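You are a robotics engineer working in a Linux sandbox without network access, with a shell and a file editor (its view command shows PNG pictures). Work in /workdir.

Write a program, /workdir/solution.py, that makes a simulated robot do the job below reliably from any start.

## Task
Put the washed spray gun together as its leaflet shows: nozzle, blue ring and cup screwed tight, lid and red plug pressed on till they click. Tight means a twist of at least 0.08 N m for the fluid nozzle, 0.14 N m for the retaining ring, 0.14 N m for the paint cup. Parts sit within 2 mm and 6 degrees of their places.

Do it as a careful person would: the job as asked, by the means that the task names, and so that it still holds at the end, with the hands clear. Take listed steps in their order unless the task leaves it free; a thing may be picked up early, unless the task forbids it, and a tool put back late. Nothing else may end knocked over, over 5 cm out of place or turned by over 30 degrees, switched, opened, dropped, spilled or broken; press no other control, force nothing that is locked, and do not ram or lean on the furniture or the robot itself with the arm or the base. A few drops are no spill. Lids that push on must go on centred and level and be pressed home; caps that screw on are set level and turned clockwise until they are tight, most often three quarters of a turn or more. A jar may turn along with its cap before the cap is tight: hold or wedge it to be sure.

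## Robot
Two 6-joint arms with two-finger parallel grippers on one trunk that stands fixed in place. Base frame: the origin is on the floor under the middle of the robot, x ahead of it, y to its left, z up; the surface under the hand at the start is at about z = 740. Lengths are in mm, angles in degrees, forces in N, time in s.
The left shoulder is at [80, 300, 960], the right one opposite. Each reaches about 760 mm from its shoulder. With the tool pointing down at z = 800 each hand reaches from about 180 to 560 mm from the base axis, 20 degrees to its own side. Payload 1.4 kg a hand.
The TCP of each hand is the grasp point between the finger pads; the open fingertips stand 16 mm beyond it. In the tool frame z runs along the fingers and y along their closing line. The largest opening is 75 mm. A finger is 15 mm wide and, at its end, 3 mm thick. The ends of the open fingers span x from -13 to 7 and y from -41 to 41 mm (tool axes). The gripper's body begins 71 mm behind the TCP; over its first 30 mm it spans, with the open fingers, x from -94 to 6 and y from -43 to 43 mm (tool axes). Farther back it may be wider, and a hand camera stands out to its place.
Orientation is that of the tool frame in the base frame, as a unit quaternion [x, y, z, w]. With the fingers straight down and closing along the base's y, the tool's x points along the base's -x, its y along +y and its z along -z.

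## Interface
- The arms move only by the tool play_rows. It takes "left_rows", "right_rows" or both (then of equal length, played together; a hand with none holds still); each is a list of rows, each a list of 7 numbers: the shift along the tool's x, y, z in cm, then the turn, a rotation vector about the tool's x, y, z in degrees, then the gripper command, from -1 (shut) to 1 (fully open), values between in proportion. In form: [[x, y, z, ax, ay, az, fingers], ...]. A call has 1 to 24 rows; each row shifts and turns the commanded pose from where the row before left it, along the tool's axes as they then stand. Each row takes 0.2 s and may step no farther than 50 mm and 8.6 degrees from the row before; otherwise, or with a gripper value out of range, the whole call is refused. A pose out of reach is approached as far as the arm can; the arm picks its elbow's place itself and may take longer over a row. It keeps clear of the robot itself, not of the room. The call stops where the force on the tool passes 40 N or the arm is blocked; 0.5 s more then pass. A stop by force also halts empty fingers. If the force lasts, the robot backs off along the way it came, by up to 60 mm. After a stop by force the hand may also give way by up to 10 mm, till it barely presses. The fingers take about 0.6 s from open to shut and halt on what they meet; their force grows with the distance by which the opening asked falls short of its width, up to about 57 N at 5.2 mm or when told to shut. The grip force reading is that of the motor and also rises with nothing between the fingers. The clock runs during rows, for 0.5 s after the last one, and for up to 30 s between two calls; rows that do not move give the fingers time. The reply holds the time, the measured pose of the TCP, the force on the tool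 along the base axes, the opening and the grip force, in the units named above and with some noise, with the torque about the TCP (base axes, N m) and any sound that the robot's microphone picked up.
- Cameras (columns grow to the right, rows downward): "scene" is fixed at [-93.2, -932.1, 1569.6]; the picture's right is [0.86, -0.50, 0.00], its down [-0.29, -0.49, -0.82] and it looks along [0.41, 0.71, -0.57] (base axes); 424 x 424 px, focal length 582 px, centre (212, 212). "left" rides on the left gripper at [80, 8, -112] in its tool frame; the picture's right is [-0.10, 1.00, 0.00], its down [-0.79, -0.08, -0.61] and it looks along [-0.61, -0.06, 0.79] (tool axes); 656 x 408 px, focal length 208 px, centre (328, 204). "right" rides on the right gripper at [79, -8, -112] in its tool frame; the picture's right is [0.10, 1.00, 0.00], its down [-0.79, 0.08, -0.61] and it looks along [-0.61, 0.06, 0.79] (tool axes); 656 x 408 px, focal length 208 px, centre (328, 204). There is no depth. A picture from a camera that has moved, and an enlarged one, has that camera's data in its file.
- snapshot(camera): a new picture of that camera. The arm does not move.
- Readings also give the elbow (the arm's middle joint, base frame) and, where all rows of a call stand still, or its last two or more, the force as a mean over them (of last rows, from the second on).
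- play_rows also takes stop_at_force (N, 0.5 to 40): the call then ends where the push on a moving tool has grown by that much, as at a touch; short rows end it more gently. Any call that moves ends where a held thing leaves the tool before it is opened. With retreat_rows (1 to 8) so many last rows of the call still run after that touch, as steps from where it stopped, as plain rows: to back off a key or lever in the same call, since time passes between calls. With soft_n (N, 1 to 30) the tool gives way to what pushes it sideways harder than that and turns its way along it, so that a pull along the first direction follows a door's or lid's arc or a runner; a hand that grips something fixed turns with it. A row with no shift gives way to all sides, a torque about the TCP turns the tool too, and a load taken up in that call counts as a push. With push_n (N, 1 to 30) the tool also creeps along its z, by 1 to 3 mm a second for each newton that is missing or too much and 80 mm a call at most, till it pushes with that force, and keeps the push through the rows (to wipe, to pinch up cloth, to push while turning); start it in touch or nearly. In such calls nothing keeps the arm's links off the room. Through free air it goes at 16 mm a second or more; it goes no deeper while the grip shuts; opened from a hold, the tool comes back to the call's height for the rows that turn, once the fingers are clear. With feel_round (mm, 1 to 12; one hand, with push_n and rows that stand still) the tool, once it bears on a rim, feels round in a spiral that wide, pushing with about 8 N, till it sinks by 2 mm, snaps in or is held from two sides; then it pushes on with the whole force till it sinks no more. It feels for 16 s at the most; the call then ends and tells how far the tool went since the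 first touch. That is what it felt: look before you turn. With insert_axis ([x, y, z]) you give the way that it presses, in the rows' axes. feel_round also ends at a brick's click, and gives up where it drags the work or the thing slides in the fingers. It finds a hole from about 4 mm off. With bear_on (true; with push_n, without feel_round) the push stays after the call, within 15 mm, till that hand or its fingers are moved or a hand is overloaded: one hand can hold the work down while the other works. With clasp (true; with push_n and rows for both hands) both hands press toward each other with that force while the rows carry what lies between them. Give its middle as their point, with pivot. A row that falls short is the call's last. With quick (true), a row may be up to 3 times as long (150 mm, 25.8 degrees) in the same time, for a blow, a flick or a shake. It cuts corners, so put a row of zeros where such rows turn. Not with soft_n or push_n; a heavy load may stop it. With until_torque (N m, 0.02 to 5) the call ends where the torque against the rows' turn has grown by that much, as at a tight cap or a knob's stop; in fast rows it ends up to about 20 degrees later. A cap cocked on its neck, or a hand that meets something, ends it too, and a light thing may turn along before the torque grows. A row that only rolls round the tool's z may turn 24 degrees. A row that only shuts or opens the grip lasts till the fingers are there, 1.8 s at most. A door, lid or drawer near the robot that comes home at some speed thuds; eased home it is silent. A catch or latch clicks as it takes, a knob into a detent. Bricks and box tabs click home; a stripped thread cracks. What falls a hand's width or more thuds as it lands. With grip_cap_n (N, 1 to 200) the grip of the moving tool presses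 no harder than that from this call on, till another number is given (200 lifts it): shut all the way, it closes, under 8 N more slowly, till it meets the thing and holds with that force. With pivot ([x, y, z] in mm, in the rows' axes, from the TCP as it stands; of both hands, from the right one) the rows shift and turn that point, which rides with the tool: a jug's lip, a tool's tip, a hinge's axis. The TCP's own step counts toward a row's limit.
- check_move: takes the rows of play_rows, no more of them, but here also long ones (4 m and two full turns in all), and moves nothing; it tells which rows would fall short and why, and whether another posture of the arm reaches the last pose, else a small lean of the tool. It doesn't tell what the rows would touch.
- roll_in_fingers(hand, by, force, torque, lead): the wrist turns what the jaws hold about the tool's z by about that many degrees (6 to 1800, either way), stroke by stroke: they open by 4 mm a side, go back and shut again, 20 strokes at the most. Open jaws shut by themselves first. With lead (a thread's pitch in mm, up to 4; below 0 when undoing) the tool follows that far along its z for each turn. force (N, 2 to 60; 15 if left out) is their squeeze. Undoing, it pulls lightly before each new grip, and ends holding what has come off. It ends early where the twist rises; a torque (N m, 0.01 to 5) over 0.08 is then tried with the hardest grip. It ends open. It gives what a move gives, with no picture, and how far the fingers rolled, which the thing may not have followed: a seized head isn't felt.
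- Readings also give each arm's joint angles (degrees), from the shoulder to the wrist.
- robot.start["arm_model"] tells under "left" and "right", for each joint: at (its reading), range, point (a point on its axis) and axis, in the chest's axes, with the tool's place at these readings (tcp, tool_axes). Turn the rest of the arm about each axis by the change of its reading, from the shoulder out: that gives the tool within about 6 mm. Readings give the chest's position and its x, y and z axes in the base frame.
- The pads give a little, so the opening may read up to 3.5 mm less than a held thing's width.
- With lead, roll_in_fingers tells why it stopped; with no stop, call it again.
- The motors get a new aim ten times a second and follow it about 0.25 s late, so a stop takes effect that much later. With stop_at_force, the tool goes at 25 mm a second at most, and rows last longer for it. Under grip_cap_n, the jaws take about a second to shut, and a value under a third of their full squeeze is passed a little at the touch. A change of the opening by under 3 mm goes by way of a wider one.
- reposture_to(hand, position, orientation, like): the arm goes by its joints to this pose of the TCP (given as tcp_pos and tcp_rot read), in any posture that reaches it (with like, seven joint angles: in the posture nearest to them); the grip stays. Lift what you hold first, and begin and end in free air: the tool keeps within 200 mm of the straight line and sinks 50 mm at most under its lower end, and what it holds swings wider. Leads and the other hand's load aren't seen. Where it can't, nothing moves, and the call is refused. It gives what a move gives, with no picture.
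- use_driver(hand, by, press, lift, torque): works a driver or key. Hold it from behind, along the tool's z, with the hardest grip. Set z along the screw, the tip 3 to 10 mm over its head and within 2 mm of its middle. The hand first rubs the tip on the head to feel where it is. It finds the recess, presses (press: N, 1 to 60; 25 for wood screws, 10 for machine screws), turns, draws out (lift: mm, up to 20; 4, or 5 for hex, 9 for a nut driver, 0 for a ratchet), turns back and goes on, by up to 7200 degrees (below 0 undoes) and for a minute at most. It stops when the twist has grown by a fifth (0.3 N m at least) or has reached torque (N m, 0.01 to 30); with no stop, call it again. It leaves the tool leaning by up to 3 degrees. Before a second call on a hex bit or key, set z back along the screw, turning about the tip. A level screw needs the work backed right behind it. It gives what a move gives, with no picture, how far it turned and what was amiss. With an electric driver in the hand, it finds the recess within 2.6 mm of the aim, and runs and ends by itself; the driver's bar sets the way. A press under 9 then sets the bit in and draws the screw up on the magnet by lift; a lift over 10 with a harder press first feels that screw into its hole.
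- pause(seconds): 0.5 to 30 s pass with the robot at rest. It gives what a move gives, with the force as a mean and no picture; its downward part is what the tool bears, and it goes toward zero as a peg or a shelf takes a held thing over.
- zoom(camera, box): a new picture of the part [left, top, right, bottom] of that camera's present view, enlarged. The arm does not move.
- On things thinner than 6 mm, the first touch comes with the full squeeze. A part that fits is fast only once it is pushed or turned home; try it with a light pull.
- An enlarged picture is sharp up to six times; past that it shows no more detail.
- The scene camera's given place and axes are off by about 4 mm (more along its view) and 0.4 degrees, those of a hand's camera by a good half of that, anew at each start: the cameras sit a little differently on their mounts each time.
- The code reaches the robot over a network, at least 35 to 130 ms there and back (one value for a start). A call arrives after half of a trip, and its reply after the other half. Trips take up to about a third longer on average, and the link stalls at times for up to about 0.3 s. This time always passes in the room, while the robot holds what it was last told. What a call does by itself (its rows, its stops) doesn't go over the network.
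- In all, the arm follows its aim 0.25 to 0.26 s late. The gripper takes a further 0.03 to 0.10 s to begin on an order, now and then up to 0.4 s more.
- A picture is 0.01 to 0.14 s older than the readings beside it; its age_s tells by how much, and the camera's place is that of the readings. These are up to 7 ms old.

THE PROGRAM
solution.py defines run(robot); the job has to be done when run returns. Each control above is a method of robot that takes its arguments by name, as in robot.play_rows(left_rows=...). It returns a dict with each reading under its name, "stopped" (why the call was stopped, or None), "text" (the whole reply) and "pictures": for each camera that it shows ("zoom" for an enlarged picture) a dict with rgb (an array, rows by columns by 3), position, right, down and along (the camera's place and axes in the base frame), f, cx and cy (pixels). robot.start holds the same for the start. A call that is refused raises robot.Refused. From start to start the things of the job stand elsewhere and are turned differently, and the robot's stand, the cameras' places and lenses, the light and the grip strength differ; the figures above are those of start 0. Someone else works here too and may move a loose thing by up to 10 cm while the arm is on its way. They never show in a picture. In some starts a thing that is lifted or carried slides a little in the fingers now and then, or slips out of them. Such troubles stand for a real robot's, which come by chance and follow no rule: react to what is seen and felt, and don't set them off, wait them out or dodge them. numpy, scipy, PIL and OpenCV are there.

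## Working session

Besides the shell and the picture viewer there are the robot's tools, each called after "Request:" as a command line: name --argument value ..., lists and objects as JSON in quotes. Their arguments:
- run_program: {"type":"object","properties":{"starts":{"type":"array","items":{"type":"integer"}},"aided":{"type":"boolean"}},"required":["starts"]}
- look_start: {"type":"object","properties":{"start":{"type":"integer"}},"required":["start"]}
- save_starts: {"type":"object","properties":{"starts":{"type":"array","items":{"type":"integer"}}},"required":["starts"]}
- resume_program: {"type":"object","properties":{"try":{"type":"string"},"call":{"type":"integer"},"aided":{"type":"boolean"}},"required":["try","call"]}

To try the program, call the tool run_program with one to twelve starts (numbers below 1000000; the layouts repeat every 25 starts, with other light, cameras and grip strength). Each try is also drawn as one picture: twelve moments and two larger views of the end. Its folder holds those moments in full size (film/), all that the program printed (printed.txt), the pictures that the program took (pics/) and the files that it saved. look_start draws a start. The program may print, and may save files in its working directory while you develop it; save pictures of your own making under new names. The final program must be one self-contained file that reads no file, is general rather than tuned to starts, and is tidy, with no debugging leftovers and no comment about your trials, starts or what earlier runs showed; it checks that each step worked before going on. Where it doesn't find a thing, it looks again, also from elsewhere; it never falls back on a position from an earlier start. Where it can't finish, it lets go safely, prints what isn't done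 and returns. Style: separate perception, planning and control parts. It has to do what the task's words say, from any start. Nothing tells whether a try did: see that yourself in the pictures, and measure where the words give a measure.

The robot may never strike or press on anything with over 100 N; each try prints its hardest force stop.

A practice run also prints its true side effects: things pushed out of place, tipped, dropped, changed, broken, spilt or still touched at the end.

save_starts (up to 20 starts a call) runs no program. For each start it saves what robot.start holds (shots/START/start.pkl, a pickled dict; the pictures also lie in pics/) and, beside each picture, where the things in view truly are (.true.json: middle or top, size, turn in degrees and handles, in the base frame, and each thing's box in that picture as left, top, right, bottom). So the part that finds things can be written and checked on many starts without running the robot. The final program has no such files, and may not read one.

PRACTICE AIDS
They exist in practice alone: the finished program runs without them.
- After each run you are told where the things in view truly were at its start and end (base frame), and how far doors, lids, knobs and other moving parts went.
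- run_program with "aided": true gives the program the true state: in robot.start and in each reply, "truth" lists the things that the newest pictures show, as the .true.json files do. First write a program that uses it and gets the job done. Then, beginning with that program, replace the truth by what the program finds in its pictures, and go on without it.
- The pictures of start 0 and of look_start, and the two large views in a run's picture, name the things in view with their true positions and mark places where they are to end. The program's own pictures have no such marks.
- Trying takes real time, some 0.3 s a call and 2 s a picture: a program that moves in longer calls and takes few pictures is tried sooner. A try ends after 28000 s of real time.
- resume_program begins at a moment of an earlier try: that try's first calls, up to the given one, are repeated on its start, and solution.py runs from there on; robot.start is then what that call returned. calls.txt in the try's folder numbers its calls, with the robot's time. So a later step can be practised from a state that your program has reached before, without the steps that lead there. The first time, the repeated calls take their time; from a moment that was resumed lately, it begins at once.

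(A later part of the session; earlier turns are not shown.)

Request:
run_program --starts '[300,301,302,303,304,305]'

```text
start 300: the program ran to its end; ended at 1484 s after 799 calls; force stops 0; side effects: none; picture: runs/057_start300/film.png
truly, at the start (base frame, mm): head gasket middle [455.0, 142.0, 758.0], turned -90.0 degrees; air baffle middle [368.0, 195.0, 744.0], turned -90.0 degrees; air cap middle [609.0, 91.0, 757.0], turned -103.0 degrees; stick filter middle [535.0, -235.0, 765.0], turned -90.0 degrees; paint strainer middle [372.0, -153.0, 750.0], turned -53.0 degrees; fluid nozzle middle [651.0, 167.0, 751.0], turned -76.0 degrees; retaining ring middle [553.0, 162.0, 752.0], turned -94.0 degrees; paint cup middle [535.0, -290.0, 790.0], turned -90.0 degrees; cup lid middle [330.0, -319.0, 751.0], turned -71.0 degrees; vent plug middle [620.0, -225.0, 755.0], turned -90.0 degrees; holly diamond middle [500.0, 300.0, 746.0], turned -7.0 degrees; walnut diamond middle [495.0, 370.0, 746.0], turned 5.0 degrees; walnut diamond middle [610.0, 300.0, 746.0], turned 3.0 degrees; holly diamond middle [605.0, 370.0, 746.0], turned -4.0 degrees; padauk square middle [705.0, 295.0, 746.0], turned -95.0 degrees; candle stand top middle [590.0, 545.0, 753.0], turned -90.0 degrees
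truly, at the end (base frame, mm): head gasket middle [455.0, 142.0, 758.0], turned -90.0 degrees; air baffle middle [368.0, 195.0, 744.0], turned -90.0 degrees; air cap middle [609.0, 91.0, 757.0], turned -103.0 degrees; fluid nozzle middle [651.0, 167.0, 751.0], turned -76.0 degrees; retaining ring middle [553.0, 162.0, 752.0], turned -94.0 degrees; paint cup middle [475.0, -145.0, 898.0], turned -70.0 degrees; cup lid middle [475.0, -145.0, 946.0], turned -47.0 degrees; vent plug middle [352.0, -28.0, 747.0], turned -154.0 degrees; walnut diamond middle [495.0, 370.0, 746.0], turned 5.0 degrees; holly diamond middle [500.0, 300.0, 746.0], turned -7.0 degrees; holly diamond middle [605.0, 370.0, 746.0], turned -4.0 degrees; walnut diamond middle [610.0, 300.0, 746.0], turned 3.0 degrees; candle stand top middle [590.0, 545.0, 753.0], turned -90.0 degrees
Could not fit the plug: it is not where it was left
Could not fit the plug: a pose is out of reach
Could not get clear: a pose is out of reach
Could not set the plug down: a pose is out of reach
Could not fit the plug: a pose is out of reach
Could not fit the plug: a pose is out of reach
Could not fit the plug: a pose is out of reach
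done 10

start 301: the program ran to its end; ended at 1825 s after 925 calls; force stops 0; side effects: none; picture: runs/057_start301/film.png
truly, at the start (base frame, mm): head gasket middle [455.0, 142.0, 758.0], turned -90.0 degrees; air baffle middle [381.0, 163.0, 744.0], turned -104.0 degrees; air cap middle [569.0, 129.0, 757.0], turned -80.0 degrees; stick filter middle [535.0, -235.0, 765.0], turned -90.0 degrees; paint strainer middle [331.0, -219.0, 750.0], turned -86.0 degrees; fluid nozzle middle [511.0, 225.0, 751.0], turned -83.0 degrees; retaining ring middle [605.0, 232.0, 752.0], turned -81.0 degrees; paint cup middle [535.0, -290.0, 790.0], turned -90.0 degrees; cup lid middle [360.0, -335.0, 751.0], turned -95.0 degrees; vent plug middle [620.0, -225.0, 755.0], turned -90.0 degrees; holly diamond middle [500.0, 300.0, 746.0], turned -7.0 degrees; walnut diamond middle [495.0, 370.0, 746.0], turned 5.0 degrees; walnut diamond middle [610.0, 300.0, 746.0], turned 3.0 degrees; holly diamond middle [605.0, 370.0, 746.0], turned -4.0 degrees; padauk square middle [705.0, 295.0, 746.0], turned -95.0 degrees; candle stand top middle [590.0, 545.0, 753.0], turned -90.0 degrees
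truly, at the end (base frame, mm): head gasket middle [455.0, 142.0, 758.0], turned -90.0 degrees; air baffle middle [381.0, 163.0, 744.0], turned -104.0 degrees; air cap middle [569.0, 129.0, 757.0], turned -80.0 degrees; fluid nozzle middle [511.0, 225.0, 751.0], turned -83.0 degrees; retaining ring middle [605.0, 232.0, 752.0], turned -81.0 degrees; paint cup middle [475.0, -145.0, 898.0], turned -70.0 degrees; cup lid middle [475.0, -145.0, 946.0], turned -67.0 degrees; vent plug middle [357.0, -26.0, 749.0], turned -113.0 degrees; walnut diamond middle [495.0, 370.0, 746.0], turned 5.0 degrees; holly diamond middle [500.0, 300.0, 746.0], turned -7.0 degrees; holly diamond middle [605.0, 370.0, 746.0], turned -4.0 degrees; walnut diamond middle [610.0, 300.0, 746.0], turned 3.0 degrees; candle stand top middle [590.0, 545.0, 753.0], turned -90.0 degrees
Could not fit the plug: the plug is not where it was
Could not fit the plug: the fingers do not get round the plug
Could not fit the plug: the fingers do not get round the plug
Could not fit the plug: the fingers do not get round the plug
Could not fit the plug: the fingers do not get round the plug
done 10

start 302: the program ran to its end; ended at 1293 s after 704 calls; force stops 0; side effects: none; picture: runs/057_start302/film.png
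truly, at the start (base frame, mm): head gasket middle [455.0, 142.0, 758.0], turned -90.0 degrees; air baffle middle [342.0, 75.0, 744.0], turned -121.0 degrees; air cap middle [520.0, 122.0, 757.0], turned -121.0 degrees; stick filter middle [535.0, -235.0, 765.0], turned -90.0 degrees; paint strainer middle [411.0, -245.0, 750.0], turned -89.0 degrees; fluid nozzle middle [523.0, 252.0, 751.0], turned -90.0 degrees; retaining ring middle [608.0, 123.0, 752.0], turned -123.0 degrees; paint cup middle [535.0, -290.0, 790.0], turned -90.0 degrees; cup lid middle [331.0, -303.0, 751.0], turned -83.0 degrees; vent plug middle [620.0, -225.0, 755.0], turned -90.0 degrees; holly diamond middle [500.0, 300.0, 746.0], turned -7.0 degrees; walnut diamond middle [495.0, 370.0, 746.0], turned 5.0 degrees; walnut diamond middle [610.0, 300.0, 746.0], turned 3.0 degrees; holly diamond middle [605.0, 370.0, 746.0], turned -4.0 degrees; padauk square middle [705.0, 295.0, 746.0], turned -95.0 degrees; candle stand top middle [590.0, 545.0, 753.0], turned -90.0 degrees
truly, at the end (base frame, mm): head gasket middle [455.0, 142.0, 758.0], turned -90.0 degrees; air baffle middle [342.0, 75.0, 744.0], turned -121.0 degrees; air cap middle [520.0, 122.0, 757.0], turned -121.0 degrees; fluid nozzle middle [523.0, 252.0, 751.0], turned -90.0 degrees; retaining ring middle [608.0, 123.0, 752.0], turned -123.0 degrees; paint cup middle [475.0, -145.0, 898.0], turned -71.0 degrees; cup lid middle [475.0, -145.0, 946.0], turned -109.0 degrees; vent plug middle [620.0, -225.0, 755.0], turned -90.0 degrees; walnut diamond middle [495.0, 370.0, 746.0], turned 5.0 degrees; holly diamond middle [500.0, 300.0, 746.0], turned -7.0 degrees; holly diamond middle [605.0, 370.0, 746.0], turned -4.0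 degrees; walnut diamond middle [610.0, 300.0, 746.0], turned 3.0 degrees; candle stand top middle [590.0, 545.0, 753.0], turned -90.0 degrees
Could not fit the strainer: the strainer is not where it was
done 10

start 303: the program ran to its end; ended at 1064 s after 538 calls; force stops 0; side effects: none; picture: runs/057_start303/film.png
truly, at the start (base frame, mm): head gasket middle [455.0, 142.0, 758.0], turned -90.0 degrees; air baffle middle [424.0, 82.0, 744.0], turned -81.0 degrees; air cap middle [565.0, 119.0, 757.0], turned -128.0 degrees; stick filter middle [535.0, -235.0, 765.0], turned -90.0 degrees; paint strainer middle [409.0, -179.0, 750.0], turned -114.0 degrees; fluid nozzle middle [506.0, 139.0, 751.0], turned -119.0 degrees; retaining ring middle [714.0, 126.0, 752.0], turned -115.0 degrees; paint cup middle [535.0, -290.0, 790.0], turned -90.0 degrees; cup lid middle [333.0, -321.0, 751.0], turned -63.0 degrees; vent plug middle [620.0, -225.0, 755.0], turned -90.0 degrees; holly diamond middle [500.0, 300.0, 746.0], turned -7.0 degrees; walnut diamond middle [495.0, 370.0, 746.0], turned 5.0 degrees; walnut diamond middle [610.0, 300.0, 746.0], turned 3.0 degrees; holly diamond middle [605.0, 370.0, 746.0], turned -4.0 degrees; padauk square middle [705.0, 295.0, 746.0], turned -95.0 degrees; candle stand top middle [590.0, 545.0, 753.0], turned -90.0 degrees
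truly, at the end (base frame, mm): head gasket middle [455.0, 142.0, 758.0], turned -90.0 degrees; air baffle middle [424.0, 82.0, 744.0], turned -81.0 degrees; air cap middle [565.0, 119.0, 757.0], turned -128.0 degrees; fluid nozzle middle [506.0, 139.0, 751.0], turned -119.0 degrees; retaining ring middle [714.0, 126.0, 752.0], turned -115.0 degrees; paint cup middle [475.0, -145.0, 898.0], turned -69.0 degrees; cup lid middle [475.0, -145.0, 947.0], turned -38.0 degrees; vent plug middle [475.0, -145.0, 961.0], turned 121.0 degrees; walnut diamond middle [495.0, 370.0, 746.0], turned 5.0 degrees; holly diamond middle [500.0, 300.0, 746.0], turned -7.0 degrees; holly diamond middle [605.0, 370.0, 746.0], turned -4.0 degrees; walnut diamond middle [610.0, 300.0, 746.0], turned 3.0 degrees; candle stand top middle [590.0, 545.0, 753.0], turned -90.0 degrees
Could not fit the plug: the plug is not where it was
done 10

start 304: the program ran to its end; ended at 1424 s after 712 calls; force stops 1, the hardest at 56 N; side effects: none; picture: runs/057_start304/film.png
truly, at the start (base frame, mm): head gasket middle [455.0, 142.0, 758.0], turned -90.0 degrees; air baffle middle [348.0, 183.0, 744.0], turned -57.0 degrees; air cap middle [605.0, 106.0, 757.0], turned -63.0 degrees; stick filter middle [535.0, -235.0, 765.0], turned -90.0 degrees; paint strainer middle [421.0, -142.0, 750.0], turned -103.0 degrees; fluid nozzle middle [599.0, 182.0, 751.0], turned -74.0 degrees; retaining ring middle [522.0, 114.0, 752.0], turned -119.0 degrees; paint cup middle [535.0, -290.0, 790.0], turned -90.0 degrees; cup lid middle [384.0, -254.0, 751.0], turned -95.0 degrees; vent plug middle [620.0, -225.0, 755.0], turned -90.0 degrees; holly diamond middle [500.0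, 300.0, 746.0], turned -7.0 degrees; walnut diamond middle [495.0, 370.0, 746.0], turned 5.0 degrees; walnut diamond middle [610.0, 300.0, 746.0], turned 3.0 degrees; holly diamond middle [605.0, 370.0, 746.0], turned -4.0 degrees; padauk square middle [705.0, 295.0, 746.0], turned -95.0 degrees; candle stand top middle [590.0, 545.0, 753.0], turned -90.0 degrees
truly, at the end (base frame, mm): head gasket middle [455.0, 142.0, 758.0], turned -90.0 degrees; air baffle middle [348.0, 183.0, 744.0], turned -57.0 degrees; air cap middle [605.0, 106.0, 757.0], turned -63.0 degrees; fluid nozzle middle [599.0, 182.0, 751.0], turned -74.0 degrees; retaining ring middle [522.0, 114.0, 752.0], turned -119.0 degrees; paint cup middle [475.0, -145.0, 899.0], turned -78.0 degrees; cup lid middle [475.0, -145.0, 946.0], turned -83.0 degrees; vent plug middle [475.0, -145.0, 960.0], turned 66.0 degrees; walnut diamond middle [495.0, 370.0, 746.0], turned 5.0 degrees; holly diamond middle [500.0, 300.0, 746.0], turned -7.0 degrees; holly diamond middle [605.0, 370.0, 746.0], turned -4.0 degrees; walnut diamond middle [610.0, 300.0, 746.0], turned 3.0 degrees; candle stand top middle [590.0, 545.0, 753.0], turned -90.0 degrees
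Could not fit the strainer: the part slipped out of the fingers
Could not fit the strainer: a move was stopped
done 10

start 305: the program ran to its end; ended at 938 s after 506 calls; force stops 0; side effects: none; picture: runs/057_start305/film.png
truly, at the start (base frame, mm): head gasket middle [455.0, 142.0, 758.0], turned -90.0 degrees; air baffle middle [340.0, 205.0, 744.0], turned -130.0 degrees; air cap middle [631.0, 118.0, 757.0], turned -99.0 degrees; stick filter middle [535.0, -235.0, 765.0], turned -90.0 degrees; paint strainer middle [331.0, -146.0, 750.0], turned -88.0 degrees; fluid nozzle middle [535.0, 191.0, 751.0], turned -117.0 degrees; retaining ring middle [543.0, 133.0, 752.0], turned -122.0 degrees; paint cup middle [535.0, -290.0, 790.0], turned -90.0 degrees; cup lid middle [421.0, -319.0, 751.0], turned -80.0 degrees; vent plug middle [620.0, -225.0, 755.0], turned -90.0 degrees; holly diamond middle [500.0, 300.0, 746.0], turned -7.0 degrees; walnut diamond middle [495.0, 370.0, 746.0], turned 5.0 degrees; walnut diamond middle [610.0, 300.0, 746.0], turned 3.0 degrees; holly diamond middle [605.0, 370.0, 746.0], turned -4.0 degrees; padauk square middle [705.0, 295.0, 746.0], turned -95.0 degrees; candle stand top middle [590.0, 545.0, 753.0], turned -90.0 degrees
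truly, at the end (base frame, mm): head gasket middle [455.0, 142.0, 758.0], turned -90.0 degrees; air baffle middle [340.0, 205.0, 744.0], turned -130.0 degrees; air cap middle [631.0, 118.0, 757.0], turned -99.0 degrees; fluid nozzle middle [535.0, 191.0, 751.0], turned -117.0 degrees; retaining ring middle [543.0, 133.0, 752.0], turned -122.0 degrees; paint cup middle [475.0, -145.0, 899.0], turned -84.0 degrees; cup lid middle [475.0, -145.0, 946.0], turned -89.0 degrees; vent plug middle [475.0, -145.0, 960.0], turned 35.0 degrees; walnut diamond middle [495.0, 370.0, 746.0], turned 5.0 degrees; holly diamond middle [500.0, 300.0, 746.0], turned -7.0 degrees; holly diamond middle [605.0, 370.0, 746.0], turned -4.0 degrees; walnut diamond middle [610.0, 300.0, 746.0], turned 3.0 degrees; candle stand top middle [590.0, 545.0, 753.0], turned -90.0 degrees
done 10
```

```bash
cd /workdir; for r in 300 301 302 303 304 305; do echo "== $r"; grep -E "PLAN|EVENT|TROUBLE|way_to_move|way_to_shove|mark hard|!! |>> stop" runs/057_start$r/log.txt | grep -v "sank and bears\|stops so far" | sed 's/Grasp(\([a-z ]*\)/G(/g; s/put 0 span \[\]//g; s/; the commanded.*//' | cut -c1-200; done
```

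```text
== 300
  80 SLIP PLAN {'plug': array([ 474., -159.]), 'strainer': array([ 470., -168.])}
 226      >> stopped in row 7 (right hand): the torque grew by the amount asked
 230      >> stopped in row 3 (right hand): the torque grew by the amount asked
 256  EVENT dropped strainer [ 457.01 -190.28  763.48]
 260  == mark hard strainer call 260 t None cpu 88
 379  EVENT dropped plug [ 501.48 -168.56  752.86]
 385  way_to_shove: [right G([ 504.86 -160.62  741.47] y100.5 t94.0 take 23 lean 39 open 0 lift [ 0.    0.   34.51] ) [-40.03   1.57   0.  ]]
 385  EVENT harness shove plug [ 513.88 -160.94  740.84] [-40.03   1.57   0.  ]
 403  EVENT now plug plug[ 485.27 -143.83  740.73] y55.2 t90.4 [ 492.66 -149.05  740.67]
 403  way_to_shove: [right G([ 485.27 -143.83  740.73] y55.2 t90.4 take 51 lean 39 open 0 lift [ 0.    0.   33.59] ) [-18.81 -10.32   0.  ]]
 403  EVENT harness shove plug [ 492.66 -149.05  740.67] [-18.81 -10.32   0.  ]
 423  EVENT now plug plug[ 471.38 -154.8   740.67] y65.0 t89.4 [ 479.68 -158.39  740.77]
 423  == mark hard plug call 423 t None cpu 226
 424  way_to_move: None
 424  way_to_shove: [right G([ 471.38 -154.8   740.67] y65.0 t89.4 take 7 lean 52 open 0 lift [ 0.    0.   33.38] ) [60.  0.  0.]]
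 437  !! TROUBLE plug it is not where it was left
 505  way_to_move: None
 505  way_to_shove: [right G([ 506.87 -138.21  743.6 ] y60.4 t90.5 take -21 lean 0 open 0 lift [ 0.   0.  32.9] ) [60.  0.  0.]]
 519  way_to_move: [right G([ 556.31 -139.25  744.12] y-99.3 t92.8 take 90 lean 37 open 33.27649923862968 lift [-0.   -0.   38.43] ) G([345.76 -22.02 741.14] y-174.2 t92.8 take 15 lean 37 open 30.1 li
 601   !! press_home a pose is out of reach
 601  !! TROUBLE plug a pose is out of reach
 601  !! recover a pose is out of reach
 601  !! abandon a pose is out of reach
 627   !! lower a pose is out of reach
 627   !! set_on a pose is out of reach
 627  !! TROUBLE plug a pose is out of reach
 653   !! press_home a pose is out of reach
 653  !! TROUBLE plug a pose is out of reach
 776   !! press_home a pose is out of reach
 776  !! TROUBLE plug a pose is out of reach
 797 EVENT GAVE UP plug
== 301
  79 SLIP PLAN {'filter': array([ 462., -148.]), 'plug': array([ 469., -159.])}
  97  EVENT dropped filter [ 441.15 -175.57  759.28]
 175  way_to_shove: [right G([ 465.54 -201.78  740.49] y-26.0 t90.2 take -7 lean 39 open 0 lift [ 0.    0.   31.85] ) [ 3.05 66.32  0.  ]]
 175  EVENT harness shove filter [ 459.42 -214.37  740.45] [ 3.05 66.32  0.  ]
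 264  EVENT now filter filter[ 480.68 -171.52  743.54] y-32.0 t95.0 [ 473.67 -183.58  742.31]
 264  way_to_shove: [right G([ 480.68 -171.52  743.54] y-32.0 t95.0 take 84 lean 39 open 0 lift [ 0.    0.   33.85] ) [-11.2   35.53   0.  ]]
 264  EVENT harness shove filter [ 473.67 -183.58  742.31] [-11.2   35.53   0.  ]
 280  EVENT now filter filter[ 462.88 -150.72  742.01] y-23.5 t90.0 [ 457.29 -163.55  742.01]
 280  == mark hard filter call 280 t None cpu 168
 287  way_to_move: [right G([ 462.88 -150.72  742.01] y-23.5 t90.0 take 66 lean 43 open 24.0 lift [-0. -0. 36.] ) G([345.   -76.92 740.32] y20.9 t90.0 take 111 lean 43 open 24.0 lift [ 0. -0. 36.] )]
 445      >> stopped in row 7 (right hand): the torque grew by the amount asked
 449      >> stopped in row 3 (right hand): the torque grew by the amount asked
 566  EVENT dropped plug [ 451.37 -184.31  753.9 ]
 574  way_to_shove: [right G([ 459.34 -199.4   746.09] y1.9 t0.0 take 20 lean 39 open 0 lift [ 0.    0.   37.89] ) [ 9.35 40.07  0.  ]]
 574  EVENT harness shove plug [ 459.34 -199.4   755.14] [ 9.35 40.07  0.  ]
 577   !! shove the plug is not where it was
 577  !! TROUBLE plug the plug is not where it was
 644  way_to_move: [right G([ 478.75 -195.34  753.79] y-180.0 t178.6 take 54 lean 50 open 26.0 lift [-0.   -0.   42.36] ) G([349.78 -30.   752.55] y168.9 t178.6 take 43 lean 50 open 26.0 lift [-0.   -
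 684  way_to_move: [left G([353.68 -26.7  752.56] y-90.4 t178.6 take -148 lean -42 open 26.0 lift [ 0.    0.   33.34] ) G([348.89  38.98 743.91] y7.0 t90.0 take -82 lean 49 open 26.0 lift [ 0.93  0.14
 691   !! pick the fingers do not get round the plug
 691  !! TROUBLE plug the fingers do not get round the plug
 760  way_to_move: [left G([353.77 -27.33 752.62] y-90.4 t177.9 take -148 lean -42 open 26.0 lift [ 0.    0.   33.47] ) G([348.89  38.98 744.02] y7.0 t90.0 take -83 lean 50 open 26.0 lift [ 0.17  0.02
 768   !! pick the fingers do not get round the plug
 768  !! TROUBLE plug the fingers do not get round the plug
 835  way_to_move: [left G([353.73 -27.01 752.61] y1.0 t178.0 take -148 lean -42 open 26.0 lift [ 0.    0.   33.44] ) G([348.89  38.98 744.01] y7.0 t90.0 take -83 lean 50 open 26.0 lift [ 0.22  0.03 4
 844   !! pick the fingers do not get round the plug
 844  !! TROUBLE plug the fingers do not get round the plug
 911  way_to_move: [left G([353.67 -26.99 752.59] y-23.4 t178.2 take -128 lean -42 open 26.0 lift [ 0.   0.  33.4] ) G([348.89  38.98 744.  ] y7.0 t90.0 take -83 lean 50 open 26.0 lift [ 0.12  0.02 40
 922   !! pick the fingers do not get round the plug
 922  !! TROUBLE plug the fingers do not get round the plug
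 925 EVENT GAVE UP plug
== 302
  79 SLIP PLAN {'filter': array([ 461., -156.]), 'lid': array([ 465., -163.])}
 102  EVENT dropped filter [ 441.5  -130.22  760.39]
 179  way_to_shove: [right G([ 394.52 -164.26  740.9 ] y-64.9 t89.6 take 22 lean 48 open 0 lift [ 0.    0.   33.04] ) [53.62  2.57  0.  ]]
 179  EVENT harness shove filter [ 407.26 -158.45  740.99] [53.62  2.57  0.  ]
 272  EVENT now filter filter[ 444.38 -154.43  740.81] y25.1 t89.2 [ 438.37 -141.79  741.01]
 272  way_to_shove: [right G([ 444.38 -154.43  740.81] y25.1 t89.2 take -2 lean 48 open 0 lift [ 0.    0.   33.08] ) [ 22.52 -14.09   0.  ]]
 272  EVENT harness shove filter [ 438.37 -141.79  741.01] [ 22.52 -14.09   0.  ]
 286  EVENT now filter filter[ 455.66 -152.01  740.89] y25.4 t89.6 [ 449.63 -139.38  740.99]
 286  == mark hard filter call 286 t None cpu 164
 296  way_to_move: [right G([ 455.66 -152.01  740.89] y25.4 t89.6 take 26 lean 50 open 40.0 lift [-0.   -0.   36.05] ) G([339.75 -39.54 740.89] y-47.2 t89.6 take -47 lean 50 open 40.0 lift [-0.   -0. 
 463      >> stopped in row 8 (right hand): the torque grew by the amount asked
 467      >> stopped in row 3 (right hand): the torque grew by the amount asked
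 482   !! pick the strainer is not where it was
 482  !! TROUBLE strainer the strainer is not where it was
 614  EVENT dropped lid [ 433.87 -170.8   771.07]
 618  way_to_shove: [right G([ 454.31 -181.94  734.15] y-0.0 t0.0 take 42 lean 48 open 0 lift [ 0.  0. 43.] ) [11.12 19.38  0.  ]]
 618  EVENT harness shove lid [ 454.31 -181.94  745.15] [11.12 19.38  0.  ]
 629  EVENT now lid lid[ 467.74 -160.55  734.95] y-0.0 t0.0 [ 467.74 -160.55  745.95]
 629  == mark hard lid call 629 t None cpu 261
 631  way_to_move: [right G([ 467.74 -160.55  734.95] y-0.0 t0.0 take 79 lean 56 open 69.0 lift [ 0.   0.  35.6] ) G([350.   -30.   734.97] y-35.9 t0.0 take 43 lean 56 open 69.0 lift [ 0.   0.  35.6] 
== 303
  79 SLIP PLAN {'plug': array([ 475., -153.]), 'cup': array([ 710., -137.])}
 141  EVENT no spot
 219      >> stopped in row 7 (right hand): the torque grew by the amount asked
 223      >> stopped in row 3 (right hand): the torque grew by the amount asked
 325  EVENT dropped plug [ 502.41 -166.77  756.3 ]
 329  way_to_shove: [right G([ 499.38 -171.11  739.5 ] y0.0 t0.0 take 42 lean 24 open 0 lift [ 0.    0.   38.16] ) [-24.53  18.4    0.  ]]
 329  EVENT harness shove plug [ 499.38 -171.11  748.55] [-24.53  18.4    0.  ]
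 343  EVENT now plug plug[ 492.14 -158.16  742.11] y58.8 t90.5 [ 484.43 -153.42  742.04]
 343  == mark hard plug call 343 t None cpu 152
 344  way_to_move: None
 344  way_to_shove: [right G([ 492.14 -158.16  742.11] y58.8 t90.5 take 50 lean 39 open 0 lift [ 0.    0.   33.61] ) [60.  0.  0.]]
 359  way_to_move: None
 359  way_to_shove: [right G([ 530.06 -166.04  735.67] y-1.9 t44.2 take 16 lean 24 open 0 lift [ 0.    0.   35.55] ) [51.96 30.    0.  ]]
 362   !! shove the plug is not where it was
 362  !! TROUBLE plug the plug is not where it was
 429  way_to_move: [right G([ 531.76 -175.82  742.75] y45.5 t90.7 take -85 lean -10 open 42.19568066390014 lift [-0.   -0.   35.53] ) G([345.76 -22.01 741.46] y-150.9 t90.7 take 79 lean -10 open 26.0 
 463  way_to_move: [right G([348.13 -20.85 742.02] y29.4 t90.3 take -61 lean 20 open 26.0 lift [-0.   -0.   37.77] ) G([348.89 -38.98 741.35] y173.1 t90.3 take 83 lean 20 open 26.0 lift [-0.   -0.   3
== 304
  79 SLIP PLAN {'strainer': array([ 460., -138.]), 'plug': array([ 474., -157.]), 'cup': array([ 701., -110.])}
 146  EVENT no spot
 217      >> stopped in row 10 (right hand): the torque grew by the amount asked
 221      >> stopped in row 7 (right hand): the torque grew by the amount asked
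 246  EVENT dropped strainer [ 441.09 -113.8   764.06]
 250  way_to_shove: [right G([ 446.41 -121.79  734.1 ] y0.0 t0.0 take 43 lean 39 open 0 lift [ 0.    0.   40.79] ) [ 13.72 -16.03   0.  ]]
 250  EVENT harness shove strainer [ 446.41 -121.79  744.6 ] [ 13.72 -16.03   0.  ]
 260  EVENT now strainer strainer[ 459.2  -133.52  735.39] y-0.0 t0.0 [ 459.2  -133.52  745.89]
 260  == mark hard strainer call 260 t None cpu 96
 265  way_to_move: [right G([ 459.2  -133.52  735.39] y-0.0 t0.0 take 3 lean 58 open 62.0 lift [-17.68  -0.81  29.5 ] ) G([350.   -30.   734.41] y40.3 t0.0 take 43 lean 58 open 62.0 lift [ 0.   0.  29
 279   EVENT slip ['']
 279      >> stopped in row 9 (right hand): the held thing left the tool
 279   !! lay_down the part slipped out of the fingers
 279  !! TROUBLE strainer the part slipped out of the fingers
 352      >> stopped in row 14 (right hand): the force on the tool passed its limit at 56 N (the readings are from after the stop)
 352   !! pick a move was stopped
 352  !! TROUBLE strainer a move was stopped
 519  EVENT dropped plug [ 448.87 -178.32  754.21]
 528  way_to_shove: [right G([ 454.32 -192.87  737.38] y-17.4 t60.2 take 21 lean 39 open 0 lift [ 0.    0.   34.71] ) [24.77 41.64  0.  ]]
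 528  EVENT harness shove plug [ 449.1  -198.74  741.87] [24.77 41.64  0.  ]
 603  EVENT now plug plug[ 471.56 -177.58  742.16] y-14.6 t90.3 [ 469.3  -186.35  742.11]
 603  way_to_shove: [right G([ 471.56 -177.58  742.16] y-14.6 t90.3 take -3 lean 39 open 0 lift [ 0.    0.   33.56] ) [ 4.57 29.24  0.  ]]
 603  EVENT harness shove plug [ 469.3  -186.35  742.11] [ 4.57 29.24  0.  ]
 616  EVENT now plug plug[ 484.91 -155.1   741.48] y-24.1 t90.6 [ 481.23 -163.37  741.39]
 616  == mark hard plug call 616 t None cpu 291
 617  way_to_move: None
 617  way_to_shove: [right G([ 484.91 -155.1   741.48] y-24.1 t90.6 take -19 lean 52 open 0 lift [-18.97   6.59  33.47] ) [-30.   -51.96   0.  ]]
 630  way_to_move: [right G([ 455.09 -218.3   744.12] y-62.8 t90.7 take 28 lean 43 open 26.0 lift [-0.   -0.   37.89] ) G([ 409.38 -170.97  741.47] y2.8 t90.7 take 94 lean 43 open 26.0 lift [ 0.   -0.
== 305
  76 SLIP PLAN {'plug': array([ 488., -161.]), 'lid': array([ 473., -165.]), 'cup': array([ 708., -122.])}
 145  EVENT no spot
 215      >> stopped in row 9 (right hand): the torque grew by the amount asked
 221      >> stopped in row 7 (right hand): the torque grew by the amount asked
 292  EVENT dropped lid [ 454.54 -191.06  769.39]
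 296  way_to_shove: [right G([ 456.15 -182.73  734.38] y0.0 t0.0 take 41 lean 48 open 0 lift [ 0.  0. 43.] ) [17.07 17.82  0.  ]]
 296  EVENT harness shove lid [ 456.15 -182.73  745.38] [17.07 17.82  0.  ]
 307  EVENT now lid lid[ 474.27 -162.67  735.13] y-0.0 t0.0 [ 474.27 -162.67  746.13]
 307  == mark hard lid call 307 t None cpu 108
 309  way_to_move: [right G([ 474.27 -162.67  735.13] y-0.0 t0.0 take 78 lean 56 open 69.0 lift [ 0.   0.  35.6] ) G([350.   -30.   735.59] y-35.4 t0.0 take 43 lean 56 open 69.0 lift [ 0.   0.  35.6] 
 392  EVENT dropped plug [ 457.33 -150.59  752.93]
 398  way_to_shove: [right G([ 455.76 -148.26  742.71] y-72.7 t90.9 take 33 lean 52 open 0 lift [ 0.    0.   33.56] ) [40.87 -9.58  0.  ]]
 398  EVENT harness shove plug [ 447.2  -151.22  742.57] [40.87 -9.58  0.  ]
 412  EVENT now plug plug[ 494.58 -151.13  742.68] y-59.6 t90.8 [ 486.84 -155.81  742.55]
 412  == mark hard plug call 412 t None cpu 188
 413  way_to_move: None
 413  way_to_shove: [right G([ 494.58 -151.13  742.68] y-59.6 t90.8 take 25 lean 39 open 0 lift [ 0.   0.  33.7] ) [60.  0.  0.]]
 427  way_to_move: [right G([ 544.5  -157.77  742.37] y-52.4 t89.3 take -79 lean -10 open 36.45299847725936 lift [-0.   -0.   35.43] ) G([ 410.09 -200.95  742.37] y0.1 t89.3 take -27 lean -10 open 30.
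```

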